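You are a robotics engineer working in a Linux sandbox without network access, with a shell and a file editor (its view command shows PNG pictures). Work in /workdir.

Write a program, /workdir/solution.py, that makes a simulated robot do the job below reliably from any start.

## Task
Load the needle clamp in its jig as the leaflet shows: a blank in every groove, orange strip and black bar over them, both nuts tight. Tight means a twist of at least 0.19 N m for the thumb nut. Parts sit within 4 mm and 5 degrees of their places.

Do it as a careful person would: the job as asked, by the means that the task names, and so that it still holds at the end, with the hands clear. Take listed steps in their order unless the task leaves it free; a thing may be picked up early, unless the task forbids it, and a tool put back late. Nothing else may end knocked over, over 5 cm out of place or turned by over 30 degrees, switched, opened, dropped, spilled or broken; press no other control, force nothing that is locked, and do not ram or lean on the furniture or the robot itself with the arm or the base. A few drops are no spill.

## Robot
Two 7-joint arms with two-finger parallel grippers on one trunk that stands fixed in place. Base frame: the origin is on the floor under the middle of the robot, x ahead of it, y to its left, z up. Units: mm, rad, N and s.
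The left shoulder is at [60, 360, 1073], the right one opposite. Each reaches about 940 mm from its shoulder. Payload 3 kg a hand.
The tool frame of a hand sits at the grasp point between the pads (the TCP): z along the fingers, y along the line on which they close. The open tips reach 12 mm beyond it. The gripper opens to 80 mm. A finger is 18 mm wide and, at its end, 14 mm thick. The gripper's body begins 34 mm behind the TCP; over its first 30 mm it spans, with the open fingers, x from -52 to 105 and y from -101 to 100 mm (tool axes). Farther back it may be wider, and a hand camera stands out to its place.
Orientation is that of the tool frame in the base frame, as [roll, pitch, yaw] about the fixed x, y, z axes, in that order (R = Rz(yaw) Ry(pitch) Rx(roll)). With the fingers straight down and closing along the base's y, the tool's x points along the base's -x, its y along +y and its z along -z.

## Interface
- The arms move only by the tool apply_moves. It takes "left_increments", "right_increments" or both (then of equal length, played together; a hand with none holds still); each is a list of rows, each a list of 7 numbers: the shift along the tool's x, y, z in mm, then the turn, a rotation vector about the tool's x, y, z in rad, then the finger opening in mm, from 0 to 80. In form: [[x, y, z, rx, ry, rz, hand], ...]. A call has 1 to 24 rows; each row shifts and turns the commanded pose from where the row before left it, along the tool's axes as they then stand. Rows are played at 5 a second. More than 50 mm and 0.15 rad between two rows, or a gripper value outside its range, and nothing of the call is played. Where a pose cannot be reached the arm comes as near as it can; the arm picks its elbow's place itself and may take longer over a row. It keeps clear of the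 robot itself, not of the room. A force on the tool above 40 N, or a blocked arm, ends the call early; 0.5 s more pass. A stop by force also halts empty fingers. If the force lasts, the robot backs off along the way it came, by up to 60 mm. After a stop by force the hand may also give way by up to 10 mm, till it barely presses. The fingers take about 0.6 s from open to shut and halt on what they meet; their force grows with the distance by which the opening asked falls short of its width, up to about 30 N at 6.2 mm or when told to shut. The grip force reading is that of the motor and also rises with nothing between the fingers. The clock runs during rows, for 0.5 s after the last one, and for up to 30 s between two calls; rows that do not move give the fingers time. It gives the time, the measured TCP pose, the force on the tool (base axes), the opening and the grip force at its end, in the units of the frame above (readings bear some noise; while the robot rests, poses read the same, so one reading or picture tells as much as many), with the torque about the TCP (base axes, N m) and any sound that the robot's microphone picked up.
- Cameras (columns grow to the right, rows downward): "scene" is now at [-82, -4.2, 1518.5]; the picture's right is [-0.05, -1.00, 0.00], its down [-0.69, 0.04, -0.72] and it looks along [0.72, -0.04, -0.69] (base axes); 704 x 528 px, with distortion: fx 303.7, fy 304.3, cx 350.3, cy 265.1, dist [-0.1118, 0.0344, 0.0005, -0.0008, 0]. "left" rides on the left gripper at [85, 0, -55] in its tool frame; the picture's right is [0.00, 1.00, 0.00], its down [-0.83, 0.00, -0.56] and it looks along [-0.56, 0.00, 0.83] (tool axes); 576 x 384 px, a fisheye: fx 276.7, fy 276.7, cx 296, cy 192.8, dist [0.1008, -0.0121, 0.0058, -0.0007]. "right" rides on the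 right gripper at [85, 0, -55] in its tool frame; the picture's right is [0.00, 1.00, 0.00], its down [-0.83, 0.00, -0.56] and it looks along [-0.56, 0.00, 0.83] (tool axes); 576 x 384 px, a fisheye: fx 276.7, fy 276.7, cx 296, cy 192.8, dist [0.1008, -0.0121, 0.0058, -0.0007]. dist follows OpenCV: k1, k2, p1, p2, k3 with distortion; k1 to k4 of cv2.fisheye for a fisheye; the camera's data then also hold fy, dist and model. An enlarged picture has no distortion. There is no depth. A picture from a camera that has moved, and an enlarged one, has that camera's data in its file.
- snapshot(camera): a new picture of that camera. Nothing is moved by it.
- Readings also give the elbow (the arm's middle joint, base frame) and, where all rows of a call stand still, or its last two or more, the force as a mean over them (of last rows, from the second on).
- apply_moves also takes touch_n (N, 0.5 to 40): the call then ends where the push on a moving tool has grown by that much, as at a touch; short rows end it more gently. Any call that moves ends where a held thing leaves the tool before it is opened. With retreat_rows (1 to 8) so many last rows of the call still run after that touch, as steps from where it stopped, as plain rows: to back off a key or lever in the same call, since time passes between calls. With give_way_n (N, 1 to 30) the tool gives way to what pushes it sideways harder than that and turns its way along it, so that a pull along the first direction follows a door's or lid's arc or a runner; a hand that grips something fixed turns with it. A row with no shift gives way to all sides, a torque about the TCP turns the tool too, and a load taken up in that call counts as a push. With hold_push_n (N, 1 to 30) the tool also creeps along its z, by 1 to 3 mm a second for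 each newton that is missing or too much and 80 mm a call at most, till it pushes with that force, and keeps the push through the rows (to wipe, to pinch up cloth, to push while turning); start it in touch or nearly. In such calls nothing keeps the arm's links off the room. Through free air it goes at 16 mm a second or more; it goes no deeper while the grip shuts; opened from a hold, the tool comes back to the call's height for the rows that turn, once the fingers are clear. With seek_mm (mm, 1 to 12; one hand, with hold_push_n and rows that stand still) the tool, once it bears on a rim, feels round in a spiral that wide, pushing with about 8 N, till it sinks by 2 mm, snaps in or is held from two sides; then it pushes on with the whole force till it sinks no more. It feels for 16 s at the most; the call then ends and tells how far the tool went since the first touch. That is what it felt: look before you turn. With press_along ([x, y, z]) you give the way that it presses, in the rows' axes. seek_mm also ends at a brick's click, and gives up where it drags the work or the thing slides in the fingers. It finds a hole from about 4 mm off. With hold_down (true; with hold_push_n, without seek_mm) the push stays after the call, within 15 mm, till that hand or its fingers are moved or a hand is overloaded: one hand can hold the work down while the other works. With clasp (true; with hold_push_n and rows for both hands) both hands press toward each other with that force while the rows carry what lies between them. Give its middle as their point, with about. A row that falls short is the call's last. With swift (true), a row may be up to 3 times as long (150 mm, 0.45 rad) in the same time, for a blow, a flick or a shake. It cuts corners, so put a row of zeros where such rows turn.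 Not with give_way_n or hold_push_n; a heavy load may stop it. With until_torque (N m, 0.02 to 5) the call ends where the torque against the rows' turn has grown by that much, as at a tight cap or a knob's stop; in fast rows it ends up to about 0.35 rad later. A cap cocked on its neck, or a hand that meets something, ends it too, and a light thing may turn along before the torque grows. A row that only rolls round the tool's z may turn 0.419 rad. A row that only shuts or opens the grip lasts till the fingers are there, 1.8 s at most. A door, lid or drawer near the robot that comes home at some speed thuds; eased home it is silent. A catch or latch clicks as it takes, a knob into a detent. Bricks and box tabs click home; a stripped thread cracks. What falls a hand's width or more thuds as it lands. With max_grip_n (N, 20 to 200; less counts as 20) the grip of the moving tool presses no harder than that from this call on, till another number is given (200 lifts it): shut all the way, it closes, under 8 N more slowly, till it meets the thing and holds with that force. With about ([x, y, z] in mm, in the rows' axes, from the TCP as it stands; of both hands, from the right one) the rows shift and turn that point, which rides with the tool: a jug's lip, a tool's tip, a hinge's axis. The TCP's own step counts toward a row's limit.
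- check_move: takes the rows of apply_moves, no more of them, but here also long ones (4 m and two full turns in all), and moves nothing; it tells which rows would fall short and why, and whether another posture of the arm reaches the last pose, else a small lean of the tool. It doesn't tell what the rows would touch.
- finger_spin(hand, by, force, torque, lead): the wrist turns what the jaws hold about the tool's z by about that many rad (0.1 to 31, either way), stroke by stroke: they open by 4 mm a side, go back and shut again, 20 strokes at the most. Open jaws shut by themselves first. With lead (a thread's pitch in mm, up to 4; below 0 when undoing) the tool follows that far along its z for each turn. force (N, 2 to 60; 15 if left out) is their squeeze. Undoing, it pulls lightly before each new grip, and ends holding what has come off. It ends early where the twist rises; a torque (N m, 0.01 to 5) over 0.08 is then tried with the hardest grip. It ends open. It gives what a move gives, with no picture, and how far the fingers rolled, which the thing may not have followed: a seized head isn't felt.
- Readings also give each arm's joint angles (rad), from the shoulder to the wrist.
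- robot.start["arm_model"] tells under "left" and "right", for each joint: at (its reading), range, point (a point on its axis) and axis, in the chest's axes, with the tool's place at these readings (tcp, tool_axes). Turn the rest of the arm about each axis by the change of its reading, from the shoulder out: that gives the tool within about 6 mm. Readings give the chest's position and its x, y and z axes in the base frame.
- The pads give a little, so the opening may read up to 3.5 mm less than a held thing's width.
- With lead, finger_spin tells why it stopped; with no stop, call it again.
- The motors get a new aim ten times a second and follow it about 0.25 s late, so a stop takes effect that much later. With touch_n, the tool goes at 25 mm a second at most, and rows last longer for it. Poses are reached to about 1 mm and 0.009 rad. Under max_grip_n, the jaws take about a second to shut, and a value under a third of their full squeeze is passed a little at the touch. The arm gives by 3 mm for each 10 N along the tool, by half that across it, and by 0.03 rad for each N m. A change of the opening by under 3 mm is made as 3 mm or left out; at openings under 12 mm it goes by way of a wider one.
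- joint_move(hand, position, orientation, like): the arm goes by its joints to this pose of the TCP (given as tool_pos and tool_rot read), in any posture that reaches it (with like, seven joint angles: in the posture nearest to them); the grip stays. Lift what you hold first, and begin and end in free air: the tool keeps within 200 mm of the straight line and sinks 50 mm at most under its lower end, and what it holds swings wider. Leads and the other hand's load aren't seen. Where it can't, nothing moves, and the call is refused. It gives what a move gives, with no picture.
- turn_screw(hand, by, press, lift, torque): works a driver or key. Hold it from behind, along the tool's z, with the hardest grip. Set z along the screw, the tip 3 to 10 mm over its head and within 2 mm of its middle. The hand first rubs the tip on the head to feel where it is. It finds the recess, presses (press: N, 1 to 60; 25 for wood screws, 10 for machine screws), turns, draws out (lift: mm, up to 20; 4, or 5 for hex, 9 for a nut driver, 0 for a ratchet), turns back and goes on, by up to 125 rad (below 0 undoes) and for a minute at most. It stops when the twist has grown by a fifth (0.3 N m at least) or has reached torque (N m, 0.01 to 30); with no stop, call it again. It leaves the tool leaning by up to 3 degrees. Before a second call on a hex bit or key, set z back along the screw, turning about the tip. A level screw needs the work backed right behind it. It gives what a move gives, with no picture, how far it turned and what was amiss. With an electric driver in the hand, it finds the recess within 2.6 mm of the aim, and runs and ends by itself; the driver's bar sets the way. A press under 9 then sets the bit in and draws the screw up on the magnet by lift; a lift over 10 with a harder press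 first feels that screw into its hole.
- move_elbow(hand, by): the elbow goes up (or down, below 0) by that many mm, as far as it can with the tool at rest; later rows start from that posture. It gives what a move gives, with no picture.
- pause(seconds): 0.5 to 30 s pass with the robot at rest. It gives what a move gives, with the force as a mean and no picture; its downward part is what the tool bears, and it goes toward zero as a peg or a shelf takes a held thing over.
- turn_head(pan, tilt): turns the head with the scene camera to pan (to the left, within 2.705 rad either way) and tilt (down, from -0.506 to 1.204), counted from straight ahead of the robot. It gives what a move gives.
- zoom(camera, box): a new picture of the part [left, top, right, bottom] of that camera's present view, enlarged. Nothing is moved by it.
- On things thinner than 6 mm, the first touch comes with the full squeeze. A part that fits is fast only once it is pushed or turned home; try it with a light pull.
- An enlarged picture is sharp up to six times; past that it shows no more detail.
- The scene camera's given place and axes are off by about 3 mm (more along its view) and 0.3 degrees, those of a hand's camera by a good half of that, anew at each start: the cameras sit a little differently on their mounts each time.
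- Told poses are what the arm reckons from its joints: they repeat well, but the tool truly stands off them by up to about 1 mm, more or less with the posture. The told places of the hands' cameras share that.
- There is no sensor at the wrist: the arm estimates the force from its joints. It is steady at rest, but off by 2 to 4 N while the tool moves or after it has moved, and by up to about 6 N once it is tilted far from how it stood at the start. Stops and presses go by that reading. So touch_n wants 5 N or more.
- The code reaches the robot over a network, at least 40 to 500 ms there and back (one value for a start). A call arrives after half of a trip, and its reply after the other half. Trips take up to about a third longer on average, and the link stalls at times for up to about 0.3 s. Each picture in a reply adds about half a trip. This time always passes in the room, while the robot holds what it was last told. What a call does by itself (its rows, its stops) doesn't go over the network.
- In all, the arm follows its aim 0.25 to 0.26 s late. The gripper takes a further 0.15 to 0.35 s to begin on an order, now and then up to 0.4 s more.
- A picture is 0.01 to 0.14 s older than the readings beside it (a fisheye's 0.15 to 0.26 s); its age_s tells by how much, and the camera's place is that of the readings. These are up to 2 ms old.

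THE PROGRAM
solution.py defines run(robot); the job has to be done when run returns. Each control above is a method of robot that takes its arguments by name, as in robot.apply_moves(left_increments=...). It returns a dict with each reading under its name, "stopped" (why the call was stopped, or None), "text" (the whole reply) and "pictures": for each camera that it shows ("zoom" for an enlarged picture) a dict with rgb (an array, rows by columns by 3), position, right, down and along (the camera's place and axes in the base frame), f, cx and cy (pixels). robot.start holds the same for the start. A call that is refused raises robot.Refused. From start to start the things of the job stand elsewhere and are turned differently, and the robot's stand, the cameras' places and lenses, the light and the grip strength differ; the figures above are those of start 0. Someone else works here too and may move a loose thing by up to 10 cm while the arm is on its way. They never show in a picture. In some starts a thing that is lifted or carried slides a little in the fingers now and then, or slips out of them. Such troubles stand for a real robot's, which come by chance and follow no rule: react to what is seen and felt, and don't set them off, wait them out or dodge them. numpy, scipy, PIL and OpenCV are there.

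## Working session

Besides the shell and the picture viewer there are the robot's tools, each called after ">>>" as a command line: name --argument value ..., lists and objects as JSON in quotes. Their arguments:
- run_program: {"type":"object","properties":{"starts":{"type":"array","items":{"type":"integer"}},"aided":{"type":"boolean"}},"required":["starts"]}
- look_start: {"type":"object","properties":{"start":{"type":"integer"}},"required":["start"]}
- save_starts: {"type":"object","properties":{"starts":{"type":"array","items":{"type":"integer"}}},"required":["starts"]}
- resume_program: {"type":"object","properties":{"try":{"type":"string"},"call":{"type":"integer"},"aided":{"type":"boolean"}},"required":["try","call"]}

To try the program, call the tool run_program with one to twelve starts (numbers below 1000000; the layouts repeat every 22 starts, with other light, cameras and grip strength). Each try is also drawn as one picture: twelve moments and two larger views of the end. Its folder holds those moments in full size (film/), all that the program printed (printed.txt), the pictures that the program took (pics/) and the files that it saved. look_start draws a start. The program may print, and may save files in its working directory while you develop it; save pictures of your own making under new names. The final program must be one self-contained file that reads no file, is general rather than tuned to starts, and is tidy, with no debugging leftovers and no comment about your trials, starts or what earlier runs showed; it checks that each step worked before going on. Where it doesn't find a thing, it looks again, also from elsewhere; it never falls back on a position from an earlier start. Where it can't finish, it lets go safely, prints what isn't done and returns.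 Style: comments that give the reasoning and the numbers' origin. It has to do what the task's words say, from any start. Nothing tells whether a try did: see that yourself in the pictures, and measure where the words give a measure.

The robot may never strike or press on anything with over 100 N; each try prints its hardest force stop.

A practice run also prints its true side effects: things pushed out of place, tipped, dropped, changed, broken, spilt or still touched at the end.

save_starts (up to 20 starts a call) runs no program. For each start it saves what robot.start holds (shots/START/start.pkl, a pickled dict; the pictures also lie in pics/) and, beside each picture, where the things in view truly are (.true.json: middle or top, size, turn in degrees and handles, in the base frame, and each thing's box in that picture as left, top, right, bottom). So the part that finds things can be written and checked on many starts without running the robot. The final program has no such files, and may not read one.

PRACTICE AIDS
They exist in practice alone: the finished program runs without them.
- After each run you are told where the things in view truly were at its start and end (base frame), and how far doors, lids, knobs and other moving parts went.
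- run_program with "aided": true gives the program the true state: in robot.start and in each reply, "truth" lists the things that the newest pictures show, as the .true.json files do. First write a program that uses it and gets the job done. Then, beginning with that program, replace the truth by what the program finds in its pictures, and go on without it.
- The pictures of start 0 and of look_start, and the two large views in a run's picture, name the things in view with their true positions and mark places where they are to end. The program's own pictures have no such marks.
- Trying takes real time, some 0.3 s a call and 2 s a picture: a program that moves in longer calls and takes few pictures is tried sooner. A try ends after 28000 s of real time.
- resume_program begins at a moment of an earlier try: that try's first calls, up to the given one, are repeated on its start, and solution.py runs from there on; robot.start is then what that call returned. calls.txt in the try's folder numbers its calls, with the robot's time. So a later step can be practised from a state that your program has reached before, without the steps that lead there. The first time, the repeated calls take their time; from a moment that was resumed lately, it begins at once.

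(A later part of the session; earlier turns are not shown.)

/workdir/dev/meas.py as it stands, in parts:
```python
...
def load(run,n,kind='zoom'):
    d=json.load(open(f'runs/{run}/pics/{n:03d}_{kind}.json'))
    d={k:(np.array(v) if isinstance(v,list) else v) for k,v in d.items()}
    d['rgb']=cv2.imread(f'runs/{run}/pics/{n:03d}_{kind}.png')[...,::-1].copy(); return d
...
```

```bash
cd /workdir && cat src/60_bench.py
```

```text
# ---------------------------------------------------------------------------
# What is where, and how a hand gets there.
# ---------------------------------------------------------------------------

SHAPES = {"jig": JIG, "jaw": JAW, "strip": STRIP, "bar": BAR, "nut": NUT, "blank": BLANK,
          "pallet": PALLET, "rest": REST}
FOUND = 0.55  # the share of its edges that a part has to show
TRIES = 5


def shape_of(name):
    return SHAPES[name.split()[0]]


def bounds(shape, T):
    return apply(T, np.vstack(shape.corners))


def refine(views, shape, T, slack, rise=1.0):
    """Fit a part that lies level, within `slack` mm of T and about `rise` mm of its height."""
    swing = 1e-6 if shape is NUT else slack / norm(shape.points[:, :2], axis=1).max()
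    moves = grid_moves(x=(slack, slack / 8), y=(slack, slack / 8), z=(rise, max(rise / 2, 1)), rz=(swing, swing / 6))
    T = search(views, shape, T, moves, slack / 10)
    # It may seem tilted by as much as the camera is, some 0.2 degrees.
    return fit(views, shape, T, [slack, slack, rise, 0.004, 0.004, swing], max(1.2, slack / 6))


def level(T):
    return flat(T[:3, 3], heading(T))


@functools.lru_cache(None)
def hand_cloud(opening):
    """Points all over the hand, with 3 mm to spare around all but the fingers."""
    points = []
    for i, corners in enumerate(hand_corners(opening)):
        spare, step = (0, 2) if i < 6 else (3, 4)
        corners = corners + spare * np.sign(corners - corners.mean(0))
        for a, b, c in corners[ConvexHull(corners).simplices]:
            n = int(max(norm(b - a), norm(c - a), norm(c - b)) / step) + 1
            u, v = (w[np.add(*np.mgrid[:n + 1, :n + 1]) <= n] / n for w in np.mgrid[:n + 1, :n + 1])
            cloud = a + np.outer(u, b - a) + np.outer(v, c - a)
            points.append(cloud[np.unique(np.round(cloud / step), axis=0, return_index=True)[1]])
    return np.vstack(points)


def grasp(place, yaw, nod=0.0, cant=0.0):
    """A hand's pose from above, in degrees: `nod` turns it about the line on which the fingers
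    close and lifts the camera's side, `cant` tips that line."""
    return flat(place, yaw * DEG) @ DOWN @ turn(X, -cant * DEG) @ turn(Y, nod * DEG)


def tips_at(T, height, opening):
    """The pose, raised or lowered till the fingertips' lowest corner is at this height."""
    return raised(T, height - apply(T, np.vstack(hand_corners(opening)[:6]))[:, 2].min())


class Relief:
    """The height of what stands on the table, mm by mm, widened by 2 mm."""

    def __init__(self, table, things):
        self.heights = np.full(np.ptp(AREA, axis=0).astype(int), table, np.float32)
        solids = [apply(T, c) for name, T in things.items() for c in shape_of(name).corners]
        for solid in sorted(solids, key=lambda s: s[:, 2].max()):
            outline = cv2.convexHull(np.rint(solid[:, :2] - AREA[0])[:, ::-1].astype(np.int32))
            cv2.fillConvexPoly(self.heights, outline, float(solid[:, 2].max()))
        self.heights = cv2.dilate(self.heights, cv2.getStructuringElement(cv2.MORPH_ELLIPSE, (5, 5)))

    def gap(self, points):
        """How far these points can sink before one of them touches."""
        cells = np.clip(np.rint(points[:, :2] - AREA[0]).astype(int), 0, np.array(self.heights.shape) - 1)
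        return (points[:, 2] - self.heights[cells[:, 0], cells[:, 1]]).min()


class Bench:
    """Knows the things on the table, finds them anew, and moves the hands among them."""

    def __init__(self, robot):
        self.robot = robot
        self.left, self.right = Arm(robot, "left"), Arm(robot, "right")
        self.table = 750.0  # a usual height, until it is measured
        self.jig = None
        self.seated = {}  # poses in the jig's frame
        self.loose = {}  # poses in the base frame

    def things(self, *but):
        known = {"jig": self.jig, **self.loose, **{name: self.jig @ T for name, T in self.seated.items()}}
        return {name: T for name, T in known.items() if name not in but and T is not None}

    def among(self, view, things):
        """The view, with these things as screens."""
        view = copy.copy(view)
        view.screens = view.screens + [(T, shape_of(name).solids) for name, T in things.items()]
        return view

    def travel(self, arm, goal, load=np.zeros((0, 3))):
        """Go up, across and down to a pose, with a load given by its corners in the tool's frame."""
        start = arm.aim
        ways = [start, goal]
        if abs(arm.posture(start)[0] - arm.posture(goal)[0]) > 0.7:
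            # A big turn is made where the camera can't swing into the leaflet behind the parts.
            middle = (start[:3, 3] + goal[:3, 3]) / 2
            middle[0] = min(middle[0], start[0, 3], goal[0, 3], 700)
            ways = [start, placed(start, middle), placed(goal, middle), goal]
            if max(start[0, 3], goal[0, 3]) <= 700:
                ways = [start, goal]
        # The tallest thing is a stud in the jig; 10 mm are kept over that.
        points = np.vstack(hand_corners(arm.opening) + [load])
        hang = max(T[2, 3] - apply(T, points)[:, 2].min()
                   for a, b in zip(ways, ways[1:]) for T in [a] + arm.path(a, b, 45))
        height = self.table + PLATE + STUD_TOP + 10 + hang
        ways = [raised(T, max(0, height - T[2, 3])) for T in ways] + [goal]
        return arm.move(*[b for a, b in zip([start] + ways, ways) if not np.allclose(a, b)])

    def park(self, arm, y=330.0):
        """Stand back on the hand's own side, from where its camera has the whole table in view."""
        # The lean takes the fingers out of the line of sight to the table's far side.
        self.travel(arm, pointing((500, arm.sign * y, self.table + 300), 0, (0.27, 0)))

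    def find_jig(self):
        """Find the jig, and with it the table's height, where the two cameras' sight lines meet."""
        views = [arm.look() for arm in (self.left, self.right)]
        for _ in range(2):
            seen = [spot([view], JIG, self.table + PLATE, self.table, 1) for view in views]
            if not all(seen):
                return False
            (a, b), (p, q) = [view.eye for view in views], [found[0][1][:3, 3] for found in seen]
            s, t = np.linalg.lstsq(np.stack([p - a, b - q], 1), b - a, rcond=None)[0]
            self.jig = placed(seen[1][0][1], (a + s * (p - a) + b + t * (q - b)) / 2)
            self.table = self.jig[2, 3] - PLATE
        views = [arm.look(bounds(JIG, self.jig)) for arm in (self.left, self.right)]
        fits = []
        for T in (self.jig, self.jig @ shift(x=-75) @ turn(Z, np.pi)):
            T = search(views, JIG, T, grid_moves(x=(14, 2), y=(14, 2), z=(14, 2), rz=(0.06, 0.02)), 1.5)
            fits.append(fit(views, JIG, T, [5, 5, 5, 0.004, 0.004, 0.03], 2.5))
        T, share = max(fits, key=lambda found: found[1])
        self.jig, self.table = level(T), T[2, 3] - PLATE
        return share > FOUND

    def find_in(self, arm, view, name):
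        """Look for a loose thing all over a view, and take a closer look at each likely spot."""
        shape, others = shape_of(name), self.things(name)
        twins = [T[:3, 3] for other, T in others.items()
                 if LOOKS.get(shape_of(other), [None])[0] == LOOKS[shape][0]]
        for z in self.table + np.array([CARRIER, 0] if shape in (STRIP, BAR) else [0]):
            for _, T in spot([view], shape, z, self.table, 3):
                if any(norm(T[:2, 3] - twin[:2]) < max(15, LOOKS[shape][2][2]) for twin in twins):
                    continue
                close = [self.among(arm.look(bounds(shape, T)), others)]
                ways = [T, T @ shift(x=49) @ turn(Z, np.pi)] if shape is JAW else [T]
                T, share = max((refine(close, shape, way, 10, rise=0) for way in ways), key=lambda found: found[1])
                if share > FOUND:
                    self.loose[name] = level(T)
                    return True
        return False

    def find(self, name, arm):
        """Find a loose thing: from where the hand is, then from further back with either hand."""
        self.loose.pop(name, None)
        other = self.left if arm is self.right else self.right
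        for eye, y in ((arm, None), (arm, 330), (other, 330), (arm, 130), (arm, 480), (other, 130)):
            if y:
                self.park(eye, y)
            found = self.find_in(eye, eye.look(), name)
            if eye is other and y != 330:
                self.park(other)
            if found:
                return
        raise Stuck(f"the {name} is nowhere to be seen")

    def overlook(self, arm):
        """A picture of the whole jig from straight above."""
        self.travel(arm, level(self.jig) @ grasp((-125, 0, 105), 180, 34))
        return arm.look()

    def survey(self):
        for arm in (self.left, self.right):
            arm.calibrate()
        for y in (250, 150, 380):
            for arm in (self.left, self.right):
                self.park(arm, y)
            if self.find_jig():
                break
        else:
            raise Stuck("the jig is nowhere to be seen")
        # From afar the height comes out a few mm wrong; the jig's size in a close view gives it better.
        self.park(self.left)
        T, share = refine([self.overlook(self.right)], JIG, self.jig, 8, rise=5.0)
        if share > FOUND:
            self.jig, self.table = level(T), T[2, 3] - PLATE
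        self.park(self.right)
        # What is missed here is looked for again when its turn comes.
        for arm, names in ((self.left, ["pallet"]), (self.right, ["jaw", "strip", "bar", "rest", "nut 0", "nut 1"])):
            view = arm.look()
            for name in names:
                self.find_in(arm, view, name)

    def clear_grasp(self, arm, grasps, opening, ends):
        """The first of the grasps that is in reach and clear at each end (the part's pose, a relief)."""
        for G in grasps:
            if all(arm.reaches(T @ G) and arm.reaches(raised(T @ G, 40)) for T, _ in ends) and \
                    all(relief.gap(apply(T @ G, hand_cloud(opening))) > 0.4 for T, relief in ends):
                return G
        return None

    def lift_all(self, by):
        self.table, self.jig = self.table + by, raised(self.jig, by)
        self.loose = {name: raised(T, by) for name, T in self.loose.items()}

    def look_again(self, arm, name):
        """Fit a loose thing to a new picture, or find where it has gone. True if it was still in place."""
        shape, was = shape_of(name), self.loose[name]
        view = self.among(arm.look(bounds(shape, was)), self.things(name))
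        T, share = refine([view], shape, was, 8, rise=0 if shape is NUT else 2.0)
        if share > FOUND and abs(T[2, 3] - was[2, 3]) < 4:
            # Each posture of the arm has its own mm of error; the other things share it.
            self.lift_all(T[2, 3] - was[2, 3])
            self.loose[name] = level(T)
            return True
        self.find(name, arm)
        return False

    def register(self, view):
        """Fit the jig, with the clamp as far as it is built, to this view. False if it doesn't show."""
        whole = JIG
        for name in ("jaw", "strip", "bar"):
            if name in self.seated:
                whole = whole.joined(shape_of(name), self.seated[name])
        T, share = refine([view], whole, level(self.jig), 4, rise=3.0)
        if share > FOUND:
            self.lift_all(T[2, 3] - self.jig[2, 3])
            self.jig = T
        return share > FOUND
```

```bash
cd /workdir && cat src/70_job.py; cat dev/tail.py dev/build.py dev/m_bl.py dev/log.sh
```

```text
# ---------------------------------------------------------------------------
# The job.
# ---------------------------------------------------------------------------

def flat_grasps(name):
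    """Ways to hold the jaw, the strip or the bar across its width, the best first.

    The middle keeps the weight from twisting it. The nod lifts the camera for a better
    view and, like the cant, brings the wrist nearer to the shoulder.
    """
    width = np.ptp(np.vstack(SHAPES[name].corners)[:, 0])
    depths = {"jaw": [2.0], "strip": [-1.0, 1.0], "bar": [0.5, 1.2]}[name]
    ways = itertools.product(span(45, 15), (10, 20, 27), (0, 2, 4, 7, 10), depths)
    ways = sorted(ways, key=lambda w: abs(w[0]) / 6 + abs(w[1] - 22) / 6 + w[2] + w[3])
    return [tips_at(grasp((0, along, 0), -90, nod, cant), depth, width) for along, nod, cant, depth in ways]


class Job(Bench):
    def seat(self, name):
        """Where the jaw, the strip or the bar belongs, in the jig's frame."""
        if name == "jaw":
            return np.eye(4)
        return self.seated["jaw"] @ shift(x=STUDS[0, 0], z=STRIP_SEAT + (name == "bar") * STRIP_THICK)

    def take_flat(self, arm, name):
        """Pick the part up. Gives its pose in the tool's frame, or None."""
        width = np.ptp(np.vstack(SHAPES[name].corners)[:, 0])
        opening = round(width + 11)

        def plan():
            T = self.loose[name]
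            if name != "jaw":  # either way round will do
                T = self.loose[name] = flat(T[:3, 3], wrap(heading(T) - heading(self.jig), np.pi) + heading(self.jig))
            # The strip and the bar can be let go from higher up: the studs lead them.
            there = raised(self.jig @ self.seat(name), 0 if name == "jaw" else 8)
            ends = [(T, Relief(self.table, self.things())),
                    (there, Relief(self.table, {**self.things(), name: there}))]
            G = self.clear_grasp(arm, flat_grasps(name), opening, ends)
            if G is None:
                raise Stuck(f"there is no room to take the {name}")
            return T @ G

        if name not in self.loose:
            self.find(name, arm)
        arm.opening = opening
        self.travel(arm, raised(plan(), 75))
        if not self.look_again(arm, name):
            return None
        goal = plan()
        if not (arm.move(raised(goal, 24)) and arm.feel(goal)):
            arm.rise(40)
            return None
        arm.grip(0)
        # The pads give, so the reading may lie up to 3.5 mm under the width.
        if not width - 5 < arm.width < width + 2:
            arm.grip(opening)
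            arm.rise(40)
            return None
        held = inv(arm.pose) @ self.loose.pop(name)
        held[1, 3] = 0  # the fingers have centred it
        return held

    def in_hand(self, view, name, held):
        """Where the held part is in this view, or None. It can slide and turn between the pads."""
        shape = SHAPES[name]
        T, share = fit([view], shape, view.hand @ held, [1, 3, 2, 0.04, 0.03, 0.01], 2.0)
        if share < 0.7:
            moves = grid_moves(y=(16, 1), z=(8, 1), rx=(0.2, 0.0125))
            other = fit([view], shape, search([view], shape, view.hand @ held, moves, 0.7),
                        [1, 3, 2, 0.04, 0.03, 0.01], 2.0)
            T, share = max((T, share), other, key=lambda found: found[1])
        return T if share > FOUND - 0.1 else None

    def set_flat(self, arm, name, held):
        """Carry the part over its seat, line it up by eye, lower it and let go."""
        corners = np.vstack(SHAPES[name].corners)
        # It hovers 7 mm over what it has to find: the pocket's blocks or the studs.
        hover = (8 if name == "jaw" else STUD_TOP) + 7 - self.seat(name)[2, 3]
        arm.rise(12, step=4)
        self.travel(arm, raised(self.jig @ self.seat(name) @ inv(held), hover), apply(held, corners))
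        for _ in range(2 * TRIES):
            view = arm.look()
            T = self.in_hand(view, name, held)
            if T is None or not self.register(self.among(view, {name: T})):
                break
            held = inv(view.hand) @ T
            # A tilt about its length is the hand's cant, which is needed to reach.
            seat = self.jig @ self.seat(name)
            seat = seat @ turn(Y, rotvec(inv(seat) @ T)[1])
            goal = seat @ inv(T) @ arm.pose
            off = apply(raised(seat, hover), corners) - apply(T, corners)
            print("   off", np.abs(off).max(0), _show(held))
            arm.correct(raised(goal, hover))
            if np.abs(off[:, :2]).max() > 1.0 or np.abs(off[:, 2]).max() > 3:
                continue
            # The far finger has to stay over the jaw's teeth, which are 20 mm high.
            if name != "jaw":
                goal = max(goal, tips_at(goal, self.jig[2, 3] + 21, arm.width), key=lambda G: G[2, 3])
            arm.feel(raised(arm.aim, goal[2, 3] - arm.pose[2, 3] - (2 if name == "jaw" else 0)), 9)
            # The lead-ins reach 5 mm down; from there the part finds its own way.
            if arm.pose[2, 3] < goal[2, 3] + 3:
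                break
            arm.rise(goal[2, 3] + hover - arm.pose[2, 3])
        arm.grip(round(np.ptp(corners[:, 0]) + 11))
        arm.rise(70)

    def is_seated(self, arm, name):
        """Look whether the part lies in its place, and note how."""
        view, shape = arm.look(), SHAPES[name]
        if not self.register(self.among(view, {name: self.jig @ self.seat(name)})):
            return False
        T, share = fit([self.among(view, self.things("jig", "jaw"))], shape, self.jig @ self.seat(name),
                       [1, 1, 2, 0.02, 0.02, 0.01], 2.0)
        corners = np.vstack(shape.corners)
        off = apply(inv(self.jig) @ T, corners) - apply(self.seat(name), corners)
        print("   seated off", off.min(0), off.max(0))
        if share < FOUND or np.abs(off).max() > 2.5:
            return False
        T = inv(self.jig) @ T
        self.seated[name] = flat((*T[:2, 3], self.seat(name)[2, 3]), heading(T))
        return True

    def install(self, name):
        arm = self.right
        for _ in range(TRIES):
            held = self.take_flat(arm, name)
            if held is not None:
                self.set_flat(arm, name, held)
                if self.is_seated(arm, name):
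                    return
        raise Stuck(f"the {name} is not in its place")

    # -- The blanks ---------------------------------------------------------

    def groove(self, k):
        return self.jig @ self.seated["jaw"] @ pose(BLANK_SEAT + Y * GROOVES[k])

    def slot(self, k):
        return self.loose["pallet"] @ shift(y=GROOVES[k], z=CARRIER + BLANK_RADIUS)

    def load_blank(self, k):
        arm, j = self.left, 9 - k
        relief = Relief(self.table, self.things())
        G = self.clear_grasp(arm, blank_grasps(), BLANK_OPENING, [(self.slot(j), relief), (self.groove(k), relief)])
        print("   grasp", _show(G), arm.posture(self.groove(k) @ G))
        arm.opening = BLANK_OPENING
        self.travel(arm, raised(self.slot(j) @ G, 40))
        view = arm.look()
        T, share = refine([view], PALLET, self.loose["pallet"], 6, rise=3)
        self.loose["pallet"] = T
        T, share = refine_blank(view, self.slot(j))
        goal = level(T) @ G
        arm.move(raised(goal, 14))
        arm.feel(goal)
        print("   at pick", (inv(goal) @ arm.pose)[:3, 3])
        arm.look(bounds(BLANK, T))
        arm.grip(0)
        held = inv(G)
        self.travel(arm, raised(self.groove(k) @ G, 14), apply(held, BLANK.corners[0]))
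        view = arm.look()
        self.register(view)
        T, share = refine_blank(view, view.hand @ held)
        arm.look(apply(T, [(5, 0, 0), (66, 0, 0)]))
        off = self.groove(k)[:3, 3] - T[:3, 3]
        print("   off", off)
        arm.move(shift(*off[:2]) @ arm.aim)
        arm.feel(raised(arm.aim, off[2] + 0.5))
        arm.grip(BLANK_OPENING)
        arm.rise(40)
        view = arm.look()
        self.register(view)
        T, share = refine_blank(view, self.groove(k))
        print("   seated", (inv(self.groove(k)) @ T)[:3, 3])

    # -- The nuts -----------------------------------------------------------

    def stud(self, side):
        """The pose of a stud's top."""
        return self.jig @ self.seated["jaw"] @ shift(*STUDS[side], STUD_TOP)

    def take_nut(self, arm, name, grasps):
        """Pick a nut up with the first of the grasps that will do. Gives its pose in the tool's frame, or None."""
        def plan():
            T = self.loose[name] = flat(self.loose[name][:3, 3])
            G = self.clear_grasp(arm, grasps, NUT_OPENING, [(T, Relief(self.table, self.things()))])
            return None if G is None else T @ G

        goal = plan()
        if goal is None:
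            return None
        arm.opening = NUT_OPENING
        self.travel(arm, raised(goal, 45))
        goal = plan() if self.look_again(arm, name) else None
        if goal is None:
            return None
        # The fingertips feel for the table first, which sets the grip's height to a few tenths of a mm.
        floor = tips_at(goal, self.loose[name][2, 3], NUT_OPENING)
        if arm.move(raised(goal, 18)):
            arm.feel(raised(floor, -5))
        print("   table by touch", arm.pose[2, 3] - floor[2, 3])
        if abs(arm.pose[2, 3] - floor[2, 3]) < 3.5:
            arm.rise(goal[2, 3] - floor[2, 3])
            arm.grip(0)
            if 2 * NUT_RADIUS - 5 < arm.width < 2 * NUT_RADIUS + 2:
                held = inv(arm.pose) @ self.loose.pop(name)
                held[1, 3] = 0  # the fingers have centred it
                return held
            arm.grip(NUT_OPENING)
        arm.rise(40)
        return None

    def fetch_nut(self, name):
        """Bring a nut from the far side of the table to where a hand can take it from straight above."""
        arm = self.right
        held = self.take_nut(arm, name, far_nut_grasps())
        if held is None:
            return False
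        relief = Relief(self.table, self.things())
        room = drum(0, 0, 1, [0]) * np.array([0, 10, 20, 30, 40, 50])[:, None, None]
        spots = [flat((*apply(self.jig, (x, y, 0))[:2], self.table))
                 for x in (-180, -215) for y in (0, 65, -65, 130, 195)]
        T = max(spots, key=lambda T: relief.gap(apply(T, room.reshape(-1, 3))))
        goal = T @ inv(held)
        self.travel(arm, raised(goal, 8), apply(held, NUT.corners[0]))
        arm.feel(raised(goal, -2))
        arm.grip(NUT_OPENING)
        arm.rise(45)
        self.loose[name] = T
        return self.look_again(arm, name)

    def spinner(self, side):
        """The arm that can stand most nearly upright over a nut on this stud, and its pose there."""
        place = self.stud(side)[:3, 3] + 4 * Z
        for lean in np.arange(0, 8, 0.5) * DEG:
            for arm in (self.right, self.left):
                T = pointing(place, 0, lean * unit((place - arm.shoulder)[:2]))
                if arm.reaches(T):
                    return arm, T
        raise Stuck("a stud is out of reach")

    def start_nut(self, arm, side, held, upright):
        """Line the held nut up with the stud by eye, and set it over the stud's tip."""
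        hover = placed(upright, self.stud(side)[:3, 3] + 17 * Z - upright[:3, :3] @ held[:3, 3])
        self.travel(arm, hover, apply(held, NUT.corners[0]))
        for _ in range(TRIES):
            view = arm.look()
            T, share = refine([view], NUT, view.hand @ held, 3, rise=1.0)
            if share < FOUND or not self.register(self.among(view, {"nut": T})):
                return False
            off = self.stud(side)[:3, 3] - T[:3, 3]
            print("   off", off, _show(inv(view.hand) @ T))
            # Friction makes the arm overshoot small steps, so it gets a little less than the whole.
            arm.move(shift(*0.8 * off[:2]) @ arm.aim)
            if norm(off[:2]) < 1.0:
                break
        arm.feel(raised(arm.aim, off[2] - 9))
        print("   sunk", self.stud(side)[2, 3] - (arm.pose @ inv(view.hand) @ T)[2, 3])
        return True


NUT_OPENING = 38
BLANK_OPENING = 12


def refine_blank(view, T):
    T = search([view], BLANK, T, grid_moves(x=(5, 0.5), y=(1, 0.5)), 0.3)
    return fit([view], BLANK, T, [2, 0.7, 0.3, 0, 0.003, 0.01], 0.8)


def blank_grasps():
    ways = itertools.product((-5, -10, -15, 0), (0, 3, 6, 9, 12, 15, 18, 22), (25, 22, 19))
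    ways = sorted(ways, key=lambda w: abs(w[0] + 5) / 3 + w[1] + 2 * abs(w[2] - 25))
    return [turn(X, -cant * DEG) @ tips_at(grasp((along, 0, 0), 180, nod), -3.5, 0) for along, nod, cant in ways]


def far_nut_grasps():
    """Ways to take a nut that lies far off: with the fingertips, the hand leaning, its camera on top."""
    ways = itertools.product(span(60, 10), range(15, 50, 5), (0, 3))
    ways = sorted(ways, key=lambda w: abs(w[0]) / 4 + abs(w[1] - 28) + 6 * w[2])
    return [tips_at(grasp((0, 0, 0), 180 + yaw, nod) @ shift(x=-out, z=-6.5 - out / 2), 1.0, NUT_OPENING)
            for yaw, nod, out in ways]


import pickle as _pk, base64 as _b64, time as _time, sys as _sys
np.set_printoptions(precision=2,suppress=True,linewidth=200)
_STATE=None; _N=[0]; _FITS=[]; _PICS=[]; _T0=_time.time()
def _show(T): return '%s %s'%(T[:3,3],rotvec(T)/DEG)
def _name(shape):
    for k,v in globals().items():
        if v is shape and k.isupper(): return k
    return 'shape'
class _Spy:
    def __init__(s,r): s._r=r; s.start=r.start; s.Refused=r.Refused
    def __getattr__(s,n):
        f=getattr(s._r,n)
        def g(**k):
            r=f(**k); _N[0]+=1
            for p in r.get('pictures',{}).values(): p['n']=_N[0]; _PICS.append(_N[0])
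            if n not in('zoom','snapshot','check_move'):
                h=k.get('hand') or ('left' if 'left_increments' in k else 'right')
                o={a:b for a,b in k.items() if not a.endswith('increments') and a!='hand'}
                print('#%d t%.0f %s %s rows%d %s -> %s w%.1f g%.0f F%s %s'%(_N[0],r['t'],n[:6],h[0],len(k.get(h+'_increments',[])),o or '',np.array(r[h+'_tool_pos']),r[h+'_grip_width'],r[h+'_gripper_force'],np.array(r[h+'_contact_force']),(r['stopped'] or '')[:230]))
                extra=[l for l in r['text'].split('\n') if not l.startswith(('t:','left_','right_','chest','head'))]
                if n!='apply_moves' or 'reach' in r['text'] or 'sound' in r['text'] or 'hold_push_n' in k or 'until_torque' in k: print('    TEXT',' | '.join(extra)[:700],'torque',r[h+'_ft_torque'])
            return r
        return g
_vinit=View.__init__
def _vi(s,picture,fix=np.eye(4)):
    _vinit(s,picture,fix); s.n=picture.get('n',0); s.fix=fix
View.__init__=_vi
_fit=fit
def fit(views,shape,T,spread,reach=1.5):
    T1,q=_fit(views,shape,T,spread,reach)
    if not _QUIET[0]:
        print('   fit',_name(shape),[v.n for v in views],_show(T1),'q%.2f'%q,'moved',(inv(T)@T1)[:3,3])
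    _FITS.append(([(v.n,v.fix) for v in views],_name(shape),T1,q))
    return T1,q
_QUIET=[False]
def _save(job,tag):
    st={k:v for k,v in job.__dict__.items() if k not in('robot','left','right','arms')}
    for a in (job.left,job.right):
        d={k:v for k,v in a.__dict__.items() if k not in('robot','reply')}
        d['lens']=dict(d['lens'],rgb=np.zeros((384,576,3),np.uint8)[:1,:1]); st['_'+a.side]=d
    st['_n']=_N[0]
    _pk.dump(st,open('state_%03d_%s.pkl'%(_N[0],tag),'wb')); print('== checkpoint',tag,'call',_N[0],'real %.0f s'%(_time.time()-_T0))
def _load(robot):
    st=_pk.loads(_b64.b64decode(_STATE)); job=Job.__new__(Job); _N[0]=st.pop('_n')
    for side in('left','right'):
        a=Arm.__new__(Arm); a.__dict__.update(st.pop('_'+side)); a.robot=robot; a.reply=robot.start
        a.lens['rgb']=np.zeros((384,576,3),np.uint8); setattr(job,side,a)
    job.__dict__.update(st); job.robot=robot
    if 'left_tool_pos' not in robot.start:
        job.left.reply=job.right.reply=robot.pause(seconds=0.5)
    return job
def _wrap(name):
    f=getattr(Job,name)
    def g(self,*a,**k):
        tag=name+''.join('_'+str(x).replace(' ','') for x in a if isinstance(x,(str,int,np.integer)))
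        _save(self,tag); return f(self,*a,**k)
    setattr(Job,name,g)
for _n in ('install','load_blank','fetch_nut','screw_on','inspect'):
    if hasattr(Job,_n): _wrap(_n)
_run=globals().get('run')
def _main(robot): _run(robot)
def run(robot):
    try: _main(_Spy(robot))
    finally:
        _pk.dump(_FITS,open('fits.pkl','wb')); _pk.dump(_PICS,open('pics.pkl','wb')); print('real %.0f s, cpu %.0f s'%(_time.time()-_T0,_time.process_time()))
"""build.py [dev [main-file] [state.pkl]]: make solution.py from src/, with or without the logging tail."""
import sys,glob,base64
src=''.join(open(f).read() for f in sorted(glob.glob('/workdir/src/*.py'))).rstrip()+'\n'
if len(sys.argv)>1:
    src+='\n\n'+open('/workdir/dev/tail.py').read()
    for a in sys.argv[2:]:
        if a.endswith('.pkl'): src+='\n_STATE=%r\n'%base64.b64encode(open(a,'rb').read())
        else: src+='\n'+open(a).read()
open('/workdir/solution.py','w').write(src)
compile(src,'solution.py','exec'); print(len(src.splitlines()),'lines')
def _main(robot):
    job=_load(robot)
    job.park(job.right)
    for k in range(10): job.load_blank(k)
    v=job.overlook(job.left); job.register(v)
    for k in range(10): refine_blank(v,job.groove(k))
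    _save(job,'blanks')
#!/bin/bash
# log.sh RUN [from-pattern] [lines]
f=$(ls -d /workdir/runs/$1*|head -1)/printed.txt
sed 's/: the force on the tool changed.*//; s/ -> /  /; s/apply_ //' $f | awk -v p="${2:-.}" 'f||$0~p{f=1;print}' | cut -c1-${4:-420} | head -${3:-80}
```

```bash
cd /workdir && cat dev/dv.py; ls runs/014_start0 runs/014_start0/film start0/pics; cat start0/pics/000_scene.json | head -50; python - <<'E'
import pickle,numpy as np
s=pickle.load(open('shots/0/start.pkl','rb'))
print(s.keys())
import pprint; pprint.pprint(s['arm_model'])
print(s['text'])
E
```

```text
import glob,json,pickle,sys,os
import numpy as np, cv2
_src=''.join(open(f).read() for f in sorted(glob.glob('/workdir/src/*.py')))
exec(compile(_src,'solution','exec'),globals())
np.set_printoptions(precision=2,suppress=True,linewidth=160)
def callpic(run,n):
    d=glob.glob(f'/workdir/runs/{run}*')[0]; ns=pickle.load(open(d+'/pics.pkl','rb'))
    fs=sorted(glob.glob(d+'/pics/*_*.png'),key=lambda f:int(os.path.basename(f).split('_')[0]))[-len(ns):]
    return loadpic(run,os.path.basename(fs[ns.index(n)])[:-4])
def loadpic(run,n):
    f=glob.glob(f'/workdir/runs/{run}*/pics/{n:03d}_*.json')[0] if isinstance(n,int) else glob.glob(f'/workdir/runs/{run}*/pics/{n}.json')[0]
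    d={k:(np.array(v) if isinstance(v,list) else v) for k,v in json.load(open(f)).items()}
    d['rgb']=cv2.imread(f[:-4]+'png')[...,::-1].copy(); return d
def overlay(view,*pairs,k=1):
    im=np.clip(view.rgb,0,255).astype('u1')[...,::-1].copy()
    if k!=1: im=cv2.resize(im,None,fx=k,fy=k,interpolation=cv2.INTER_CUBIC)
    for (shape,T),col in zip(pairs,[(0,255,0),(255,0,255),(0,255,255),(255,255,0)]*9):
        P,_=shape.edges(apply(inv(T),view.eye)); P=apply(T,P); P=P[view.shows(P)]
        for u in view.project(P): cv2.circle(im,tuple(np.rint(((u+.5)*k-.5)*16).astype(int)),14,col,-1,cv2.LINE_AA,4)
    return im
def mont(ims,cols,out='/workdir/pics/m.png',scale=1):
    h=max(i.shape[0] for i in ims); w=max(i.shape[1] for i in ims)
    g=np.zeros(((len(ims)+cols-1)//cols*h,cols*w,3),np.uint8)
    for k,i in enumerate(ims): g[k//cols*h:k//cols*h+i.shape[0],k%cols*w:k%cols*w+i.shape[1]]=i
    if scale!=1: g=cv2.resize(g,None,fx=scale,fy=scale,interpolation=cv2.INTER_AREA)
    cv2.imwrite(out,g)
def toolT(d,h):
    return pose(d[h+'_tool_pos'],Rotation.from_euler('xyz',d[h+'_tool_rot']).as_rotvec())
def show(T): return '%s %s'%(T[:3,3],rotvec(T)/DEG)
def fitsheet(run,ns,cols=3,out='/workdir/pics/m.png',k=1,plain=False,scale=1,last=3):
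    """overlay the fits made on pictures ns of a run"""
    d=glob.glob(f'/workdir/runs/{run}*')[0]; F=pickle.load(open(d+'/fits.pkl','rb')); ims=[]
    for n in ns:
        pic=callpic(run,n); mine=[(dict(vs)[n],nm,T,q) for vs,nm,T,q in F if n in dict(vs)]
        v=View(pic,mine[0][0] if mine else np.eye(4))
        mine=[m for m in mine if m[1] in globals()][-last:]
        im=overlay(v,*([] if plain else [(globals()[nm],T) for _,nm,T,q in mine]),k=k)
        cv2.putText(im,f'{n} '+' '.join(f'{nm}:{q:.2f}' for _,nm,T,q in mine),(3,14),0,0.45,(0,255,255),1); ims.append(im)
    mont(ims,cols,out,scale)
runs/014_start0:
calls.txt
film
film.png
fits.pkl
pics
pics.pkl
printed.txt
solution.py
state_036_load_blank_0.pkl
state_051_load_blank_1.pkl
state_065_load_blank_2.pkl
state_079_load_blank_3.pkl
state_093_load_blank_4.pkl
state_107_load_blank_5.pkl
state_121_load_blank_6.pkl
state_135_load_blank_7.pkl
state_149_load_blank_8.pkl
state_163_load_blank_9.pkl
state_179_blanks.pkl

runs/014_start0/film:
00_0s.png
01_21s.png
02_40s.png
03_51s.png
04_70s.png
05_88s.png
06_105s.png
07_127s.png
08_150s.png
09_168s.png
10_197s.png
11_229s.png

start0/pics:
000_left.json
000_left.png
000_right.json
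000_right.png
000_scene.json
000_scene.png
{"position": [-82.0, -4.2, 1518.5], "right": [-0.0517, -0.9987, 0.0], "down": [-0.693, 0.0359, -0.72], "along": [0.7191, -0.0372, -0.694], "f": 303.7, "cx": 350.3, "cy": 265.1, "fy": 304.3, "dist": [-0.1118, 0.0344, 0.0005, -0.0008, 0], "model": "radial", "age_s": 0.017}dict_keys(['stopped', 'text', 't', 'left_tool_pos', 'left_tool_rot', 'left_contact_force', 'left_ft_torque', 'left_grip_width', 'left_gripper_force', 'left_joint angles', 'left_elbow', 'right_tool_pos', 'right_tool_rot', 'right_contact_force', 'right_ft_torque', 'right_grip_width', 'right_gripper_force', 'right_joint angles', 'right_elbow', 'chest position', 'chest axes', 'head pan, tilt', 'pictures', 'arm_model'])
{'left': {'at': [0.11118, 0.2138, 0.06859, 1.95529, -0.01902, 0.97197, 0.18867],
          'axis': [[0.0, 0.0, -1.0],
                   [0.111, 0.9938, 0.0],
                   [-0.2108, 0.0235, -0.9772],
                   [0.1773, 0.9841, -0.0145],
                   [-0.812, 0.1546, 0.5628],
                   [0.1878, 0.9822, 0.0012],
                   [-0.0013, -0.0009, 1.0]],
          'point': [[60.0, 360.0, 0.0],
                    [60.0, 360.0, 0.0],
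                    [126.6, 352.6, 308.8],
                    [205.9, 338.0, 291.3],
                    [563.6, 271.4, 143.4],
                    [563.6, 271.4, 143.4],
                    [650.2, 255.0, 36.5]],
          'range': [[-2.86234, 2.86234],
                    [-1.72788, 1.72788],
                    [-2.86234, 2.86234],
                    [0.10472, 3.03687],
                    [-2.86234, 2.86234],
                    [-0.57596, 3.12414],
                    [-3.64774, 2.07694]],
          'slides': [False, False, False, False, False, False, False],
          'tcp': [650.3, 255.1, -63.5],
          'tool_axes': [[-1.0, 0.0002, -0.0013],
                        [0.0002, 1.0, 0.0009],
                        [0.0013, 0.0009, -1.0]]},
 'right': {'at': [0.11746,
                  -0.34889,
                  0.12217,
                  2.40855,
                  0.04765,
                  1.08176,
                  0.21049],
           'axis': [[0.0, 0.0, 1.0],
                    [-0.1172, 0.9931, 0.0],
                    [-0.3396, -0.0401, 0.9397],
                    [-0.2301, 0.9723, -0.0417],
                    [0.8626, 0.1839, -0.4713],
                    [-0.2083, 0.9781, 0.0004],
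                    [-0.0017, 0.0, -1.0]],
           'point': [[60.0, -360.0, 0.0],
                     [60.0, -360.0, 0.0],
                     [-47.3, -372.7, 297.0],
                     [27.9, -353.7, 325.0],
                     [396.3, -271.1, 216.7],
                     [396.3, -271.1, 216.7],
                     [482.2, -252.8, 109.5]],
           'range': [[-2.86234, 2.86234],
                     [-1.72788, 1.72788],
                     [-2.86234, 2.86234],
                     [0.10472, 3.03687],
                     [-2.86234, 2.86234],
                     [-0.57596, 3.12414],
                     [-3.64774, 2.07694]],
           'slides': [False, False, False, False, False, False, False],
           'tcp': [482.1, -252.8, 9.5],
           'tool_axes': [[-1.0, 0.0006, 0.0017],
                         [0.0005, 1.0, 0.0],
                         [-0.0017, 0.0, -1.0]]}}
t: 0.0
left_tool_pos: [650.2, 255.2, 1009.5]
left_tool_rot: [3.14, 0.002, 3.142]
left_contact_force: [0.0, 0.0, 0.0]
left_ft_torque: [0.0, 0.0, 0.0]
left_grip_width: 79.9
left_gripper_force: 0.0
left_joint angles: [0.112, 0.213, 0.068, 1.955, -0.019, 0.972, 0.188]
left_elbow: [205.8, 338.1, 1363.9]
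right_tool_pos: [482.1, -252.8, 1082.3]
right_tool_rot: [-3.142, -0.002, -3.141]
right_contact_force: [0.0, 0.0, 0.0]
right_ft_torque: [0.0, 0.0, 0.0]
right_grip_width: 79.9
right_gripper_force: 0.1
right_joint angles: [0.117, -0.349, 0.122, 2.409, 0.047, 1.082, 0.211]
right_elbow: [28.0, -353.9, 1398.2]
chest position: [-0.1, 0.1, 1073.1]
chest axes: [[1.0, 0.0, 0.0], [0.0, 1.0, 0.0], [0.0, 0.0, 1.0]]
head pan, tilt: [-0.052, 0.766]
```

View /workdir/start0/pics/000_scene.png

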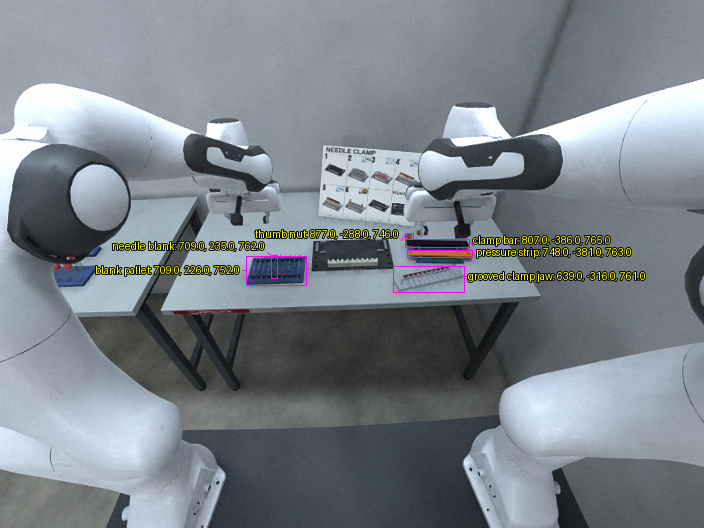

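View /workdir/runs/014_start0/film.png

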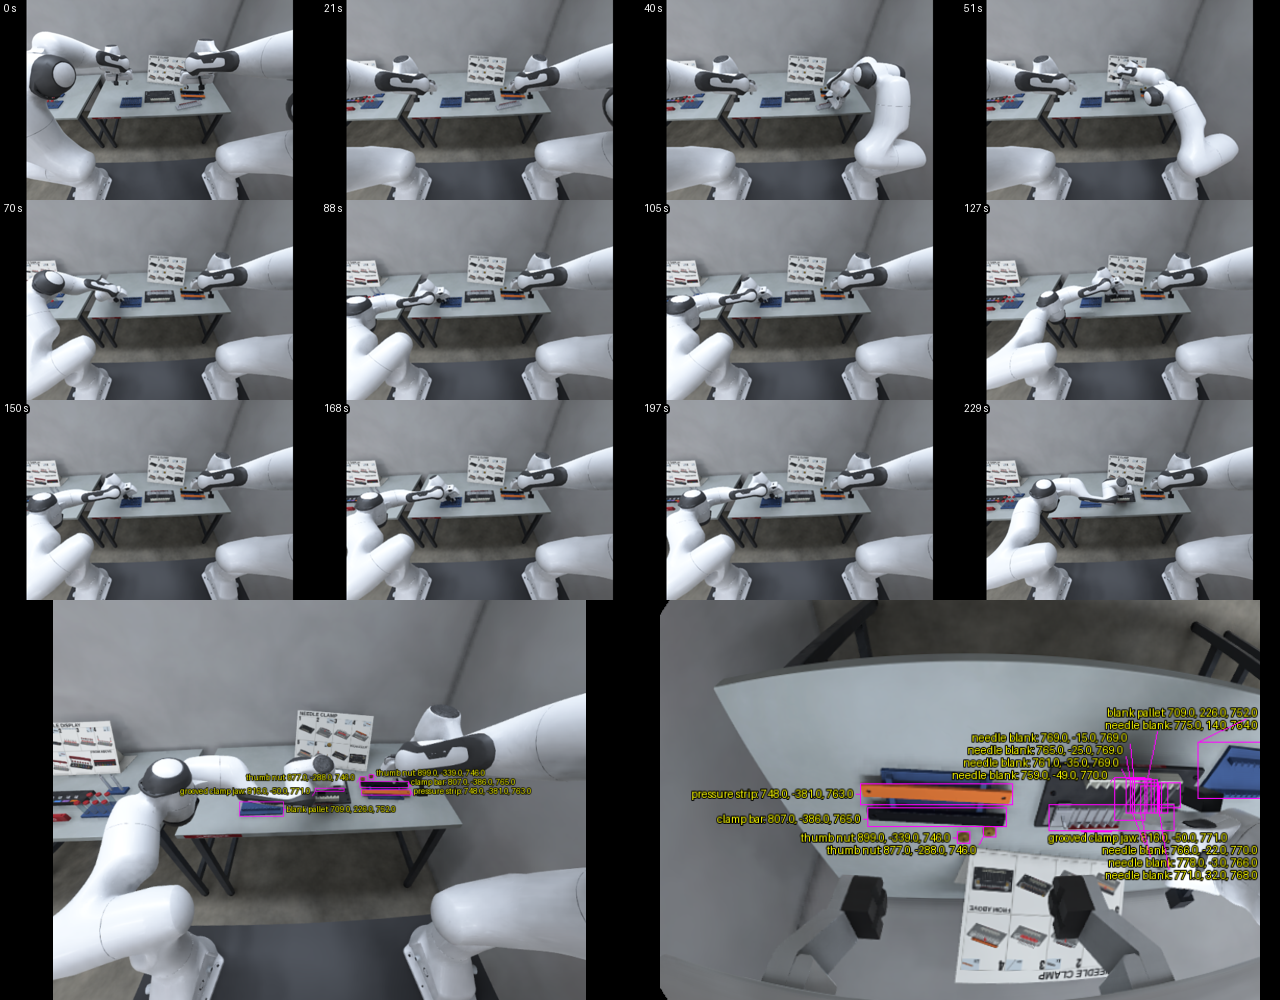

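```bash
cd /workdir && ls pics runs/002_start0/pics runs/003_start6/pics runs/004_start6/pics| head -120; cat shots/0/pics/000_scene.true.json | head -c 3000; dev/log.sh 014 'load_blank_0' 40 330
```

```text
pics:
m.png
m2.png
m3.png
ov.png

runs/002_start0/pics:
000_left.json
000_left.png
000_right.json
000_right.png
000_scene.json
000_scene.png
001_zoom.json
001_zoom.png
002_zoom.json
002_zoom.png
003_zoom.json
003_zoom.png
004_zoom.json
004_zoom.png

runs/003_start6/pics:
000_left.json
000_left.png
000_right.json
000_right.png
000_scene.json
000_scene.png
001_zoom.json
001_zoom.png
002_zoom.json
002_zoom.png
003_zoom.json
003_zoom.png
004_zoom.json
004_zoom.png
006_right.json
006_right.png
007_zoom.json
007_zoom.png
010_zoom.json
010_zoom.png
012_zoom.json
012_zoom.png
016_zoom.json
016_zoom.png

runs/004_start6/pics:
000_left.json
000_left.png
000_right.json
000_right.png
000_scene.json
000_scene.png
001_zoom.json
001_zoom.png
003_zoom.json
003_zoom.png
004_zoom.json
004_zoom.png
007_zoom.json
007_zoom.png
009_zoom.json
009_zoom.png
013_zoom.json
013_zoom.png
015_zoom.json
015_zoom.png
017_zoom.json
017_zoom.png
021_zoom.json
021_zoom.png
023_zoom.json
023_zoom.png
027_zoom.json
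027_zoom.png
028_zoom.json
028_zoom.png
030_zoom.json
030_zoom.png
033_zoom.json
033_zoom.png
034_zoom.json
034_zoom.png
036_zoom.json
036_zoom.png
037_zoom.json
037_zoom.png
040_zoom.json
040_zoom.png
041_zoom.json
041_zoom.png
{"time_s": 0.0, "things": [{"name": "grooved clamp jaw", "centre": [639.0, -316.0, 761.0], "size": [250.0, 52.0, 42.0], "yaw": -78.0, "tilt": 0, "foot_top_z": [740.0, 782.0], "box": [393, 266, 464, 292]}, {"name": "needle blank", "centre": [709.0, 307.0, 762.0], "size": [3.0, 120.0, 3.0], "yaw": -90.0, "tilt": 0, "foot_top_z": [760.0, 763.0]}, {"name": "needle blank", "centre": [710.0, 289.0, 762.0], "size": [3.0, 120.0, 3.0], "yaw": -90.0, "tilt": 0, "foot_top_z": [760.0, 763.0]}, {"name": "needle blank", "centre": [711.0, 271.0, 762.0], "size": [3.0, 120.0, 3.0], "yaw": -90.0, "tilt": 0, "foot_top_z": [760.0, 763.0]}, {"name": "needle blank", "centre": [708.0, 253.0, 762.0], "size": [3.0, 120.0, 3.0], "yaw": -90.0, "tilt": 0, "foot_top_z": [760.0, 763.0]}, {"name": "needle blank", "centre": [709.0, 235.0, 762.0], "size": [3.0, 120.0, 3.0], "yaw": -90.0, "tilt": 0, "foot_top_z": [760.0, 763.0], "box": [271, 255, 277, 278]}, {"name": "needle blank", "centre": [710.0, 217.0, 762.0], "size": [3.0, 120.0, 3.0], "yaw": -90.0, "tilt": 0, "foot_top_z": [760.0, 763.0]}, {"name": "needle blank", "centre": [708.0, 199.0, 762.0], "size": [3.0, 120.0, 3.0], "yaw": -90.0, "tilt": 0, "foot_top_z": [760.0, 763.0]}, {"name": "needle blank", "centre": [709.0, 181.0, 762.0], "size": [3.0, 120.0, 3.0], "yaw": -90.0, "tilt": 0, "foot_top_z": [760.0, 763.0]}, {"name": "needle blank", "centre": [710.0, 163.0, 762.0], "size": [3.0, 120.0, 3.0], "yaw": -90.0, "tilt": 0, "foot_top_z": [760.0, 763.0]}, {"name": "needle blank", "centre": [708.0, 145.0, 762.0], "size": [3.0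, 120.0, 3.0], "yaw": -90.0, "tilt": 0, "foot_top_z": [760.0, 763.0]}, {"name": "pressure strip", "centre": [748.0, -381.0, 763.0], "size": [244.0, 28.0, 6.0], "yaw": -95.0, "tilt": 0, "foot_top_z": [760.0, 766.0], "box": [407, 250, 472, 257]}, {"name": "clamp bar", "centre": [807.0, -386.0, 765.0], "size": [244.0, 28.0, 10.0], "yaw": -95.0, "tilt": 0, "foot_top_z": [760.0, 770.0], "box": [405, 239, 469, 247]}, {"name": "thumb nut", "centre": [877.0, -288.0, 746.0], "size": [26.0, 26.0, 13.0], "yaw": -110.0, "tilt": 0, "foot_top_z": [740.0, 753.0], "box": [405, 233, 413, 239]}, {"name": "thumb nut", "centre": [899.0, -339.0, 746.0], "size": [26.0, 26.0, 13.0], "yaw": -83.0, "tilt": 0, "foot_top_z": [740.0, 753.0]}, {"name": "blank pallet", "centre": [709.0, 226.0, 752.0], "size": [200.0, 132.0, 24.0], "yaw": -90.0, "tilt": 0, "foot_top_z": [740.0, 764.0], "box": [246, 256, 306, 285]}]}== checkpoint load_blank_0 call 36 real 35 s
   grasp [-10.     4.12   8.85] [154.58   2.7   12.17] (np.float64(-3.1079196953661903), array([ 0.17, -0.44]), np.float64(5.834551419094623))
#37 t65 l rows24   [500.3 320.5 926.8] w12.2 g0 F[ 0.2 -1.   0.3] 
#38 t69 l rows16   [702.9 311.5 811.7] w12.2 g0 F[ 1.2 -0.6  1. ] 
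   fit PALLET [39] [710.37 227.75 742.05] [ 0.39 -0.08 -0.36] q0.88 moved [-0.28  0.74  0.25]
   fit BLANK [39] [709.38 307.66 764.21] [ 0.39 -0.09 -0.78] q0.53 moved [ 0.04 -0.45  0.01]
#40 t70 l rows2   [699.3 312.8 787.2] w12.2 g0 F[ 0.  -0.3  0.2] 
#41 t72 l rows6 {'touch_n': 7.0}  [699.8 313.  773.3] w12.2 g0 F[ 0.5 -0.5  1.4] 
   at pick [-0.1  -0.27 -0.26]
#43 t73 l rows1   [699.8 313.  773.3] w1.8 g30 F[ 0.5 -0.4  1.5] 
#44 t76 l rows16   [753.1 -43.2 822.2] w1.8 g30 F[ 0.2 -0.5  0.3] 
    TEXT left hand out of reach, approached as far as the arm can: row 12 (row 12: joint 1, 2 at its end (1 is at the shoulder); short by 38.0 mm and 0.0 rad) | left joints allow a turn about the tool's z of: [1.396, -4.189] torque [-0.17, 0.53, -0.02]
   fit shape [45] [817.67 -49.49 751.09] [ 0.21 -0.33 -0.07] q0.90 moved [0.19 0.02 0.79]
   fit BLANK [45] [766.1  -48.11 813.31] [-0.32 -0.52 -0.32] q0.74 moved [-0.29 -0.18 -0.04]
   off [ 10.42 -81.69 -49.16]
#47 t78 l rows3   [752.6 -44.5 822.2] w1.8 g30 F[0.4 0.6 0.3] 
    TEXT left hand out of reach, approached as far as the arm can: row 1 (row 1: joint 1, 2 at its end (1 is at the shoulder); short by 41.0 mm and 0.0 rad) | left joints allow a turn about the tool's z of: [1.396, -4.189] torque [-0.35, 0.24, -0.04]
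#48 t80 l rows18 {'touch_n': 7.0}  [750.7 -42.7 805. ] w1.8 g30 F[0.  0.1 1.2] 
    TEXT left hand out of reach, approached as far as the arm can: row 7 (row 7: joint 1, 2 at its end (1 is at the shoulder); short by 4.0 mm and 0.0 rad) | left joints allow a turn about the tool's z of: [1.396, -4.189] torque [-0.25, 0.27, -0.05]
#49 t81 l rows1   [750.7 -42.7 805.1] w11.9 g0 F[0.  0.1 1.3] 
#50 t82 l rows2   [751.  -43.1 845.4] w11.9 g0 F[-0.5 -0.3 -0.5] 
   fit shape [51] [817.58 -50.41 750.51] [ 0.27 -0.38 -0.06] q0.91 moved [-0.09  0.08  0.92]
   fit BLANK [51] [ 779.07 -129.72  763.41] [ 0.27 -0.33  0.61] q0.41 moved [ 0.65  0.52 -0.07]
   seated [ 2.65  1.02 -0.07]
== checkpoint load_blank_1 call 51 real 56 s
   grasp [-5.    3.66  9.05] [157.56   2.41  12.4 ] (np.float64(-3.11337176207684), array([ 0.17, -0.38]), np.float64(4.898061004206966))
#52 t85 l rows11   [704.9 295.  811.7] w11.9 g0 F[0.2 0.  1.5] 
   fit PALLET [53] [710.33 227.39 741.36] [ 0.3  -0.07 -0.31] q0.83 moved [-0.04 -0.36 -0.89]
   fit BLANK [53] [710.22 290.15 763.26] [ 0.3  -0.05  0.56] q0.61 moved [ 0.08 -0.13 -0.02]
#54 t87 l rows2   [705.1 294.3 785.9] w11.9 g0 F[ 0.1 -1.4  1.3] 
#55 t88 l rows6 {'touch_n': 7.0}  [705.  294.3 772.4] w11.9 g0 F[ 0.2 -1.4  1.4] 
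   at pick [-0.69  0.15  0.01]
#57 t90 l rows1   [705.  294.3 772.6] w1.8 g30 F[ 0.  -0.9  1.1] 
#58 t93 l rows16   [759.  -29.4 820.6] w1.8 g30 F[0.2 0.4 1. ] 
    TEXT left hand out of reach, approached as far as the arm can: row 12 (row 12: joint 1, 2 at its end (1 is at the shoulder); short by 40.0 mm and 0.0 rad) | left joints allow a turn about the tool's z of: [1.396, -4.189] torque [-0.14, 0.28, -0.09]
   fit shape [59] [817.38 -49.98 750.33] [ 0.25 -0.45  0.01] q0.90 moved [-0.2  -0.08  1.33]
   fit BLANK [59] [764.53 -33.46 811.19] [-0.09 -0.28  0.06] q0.70 moved [ 0.04  0.09 -0.1 ]
   off [ 11.77 -78.89 -47.86]
#61 t95 l rows3   [759.1 -29.2 820.6] w1.8 g30 F[0.1 0.3 0. ] 
    TEXT left hand out of reach, approached as far as the arm can: row 1 (row 1: joint 1, 2 at its end (1 is at the shoulder); short by 39.0 mm and 0.0 rad) | left joints allow a turn about the tool's z of: [1.396, -4.189] torque [-0.13, 0.11, -0.06]
```

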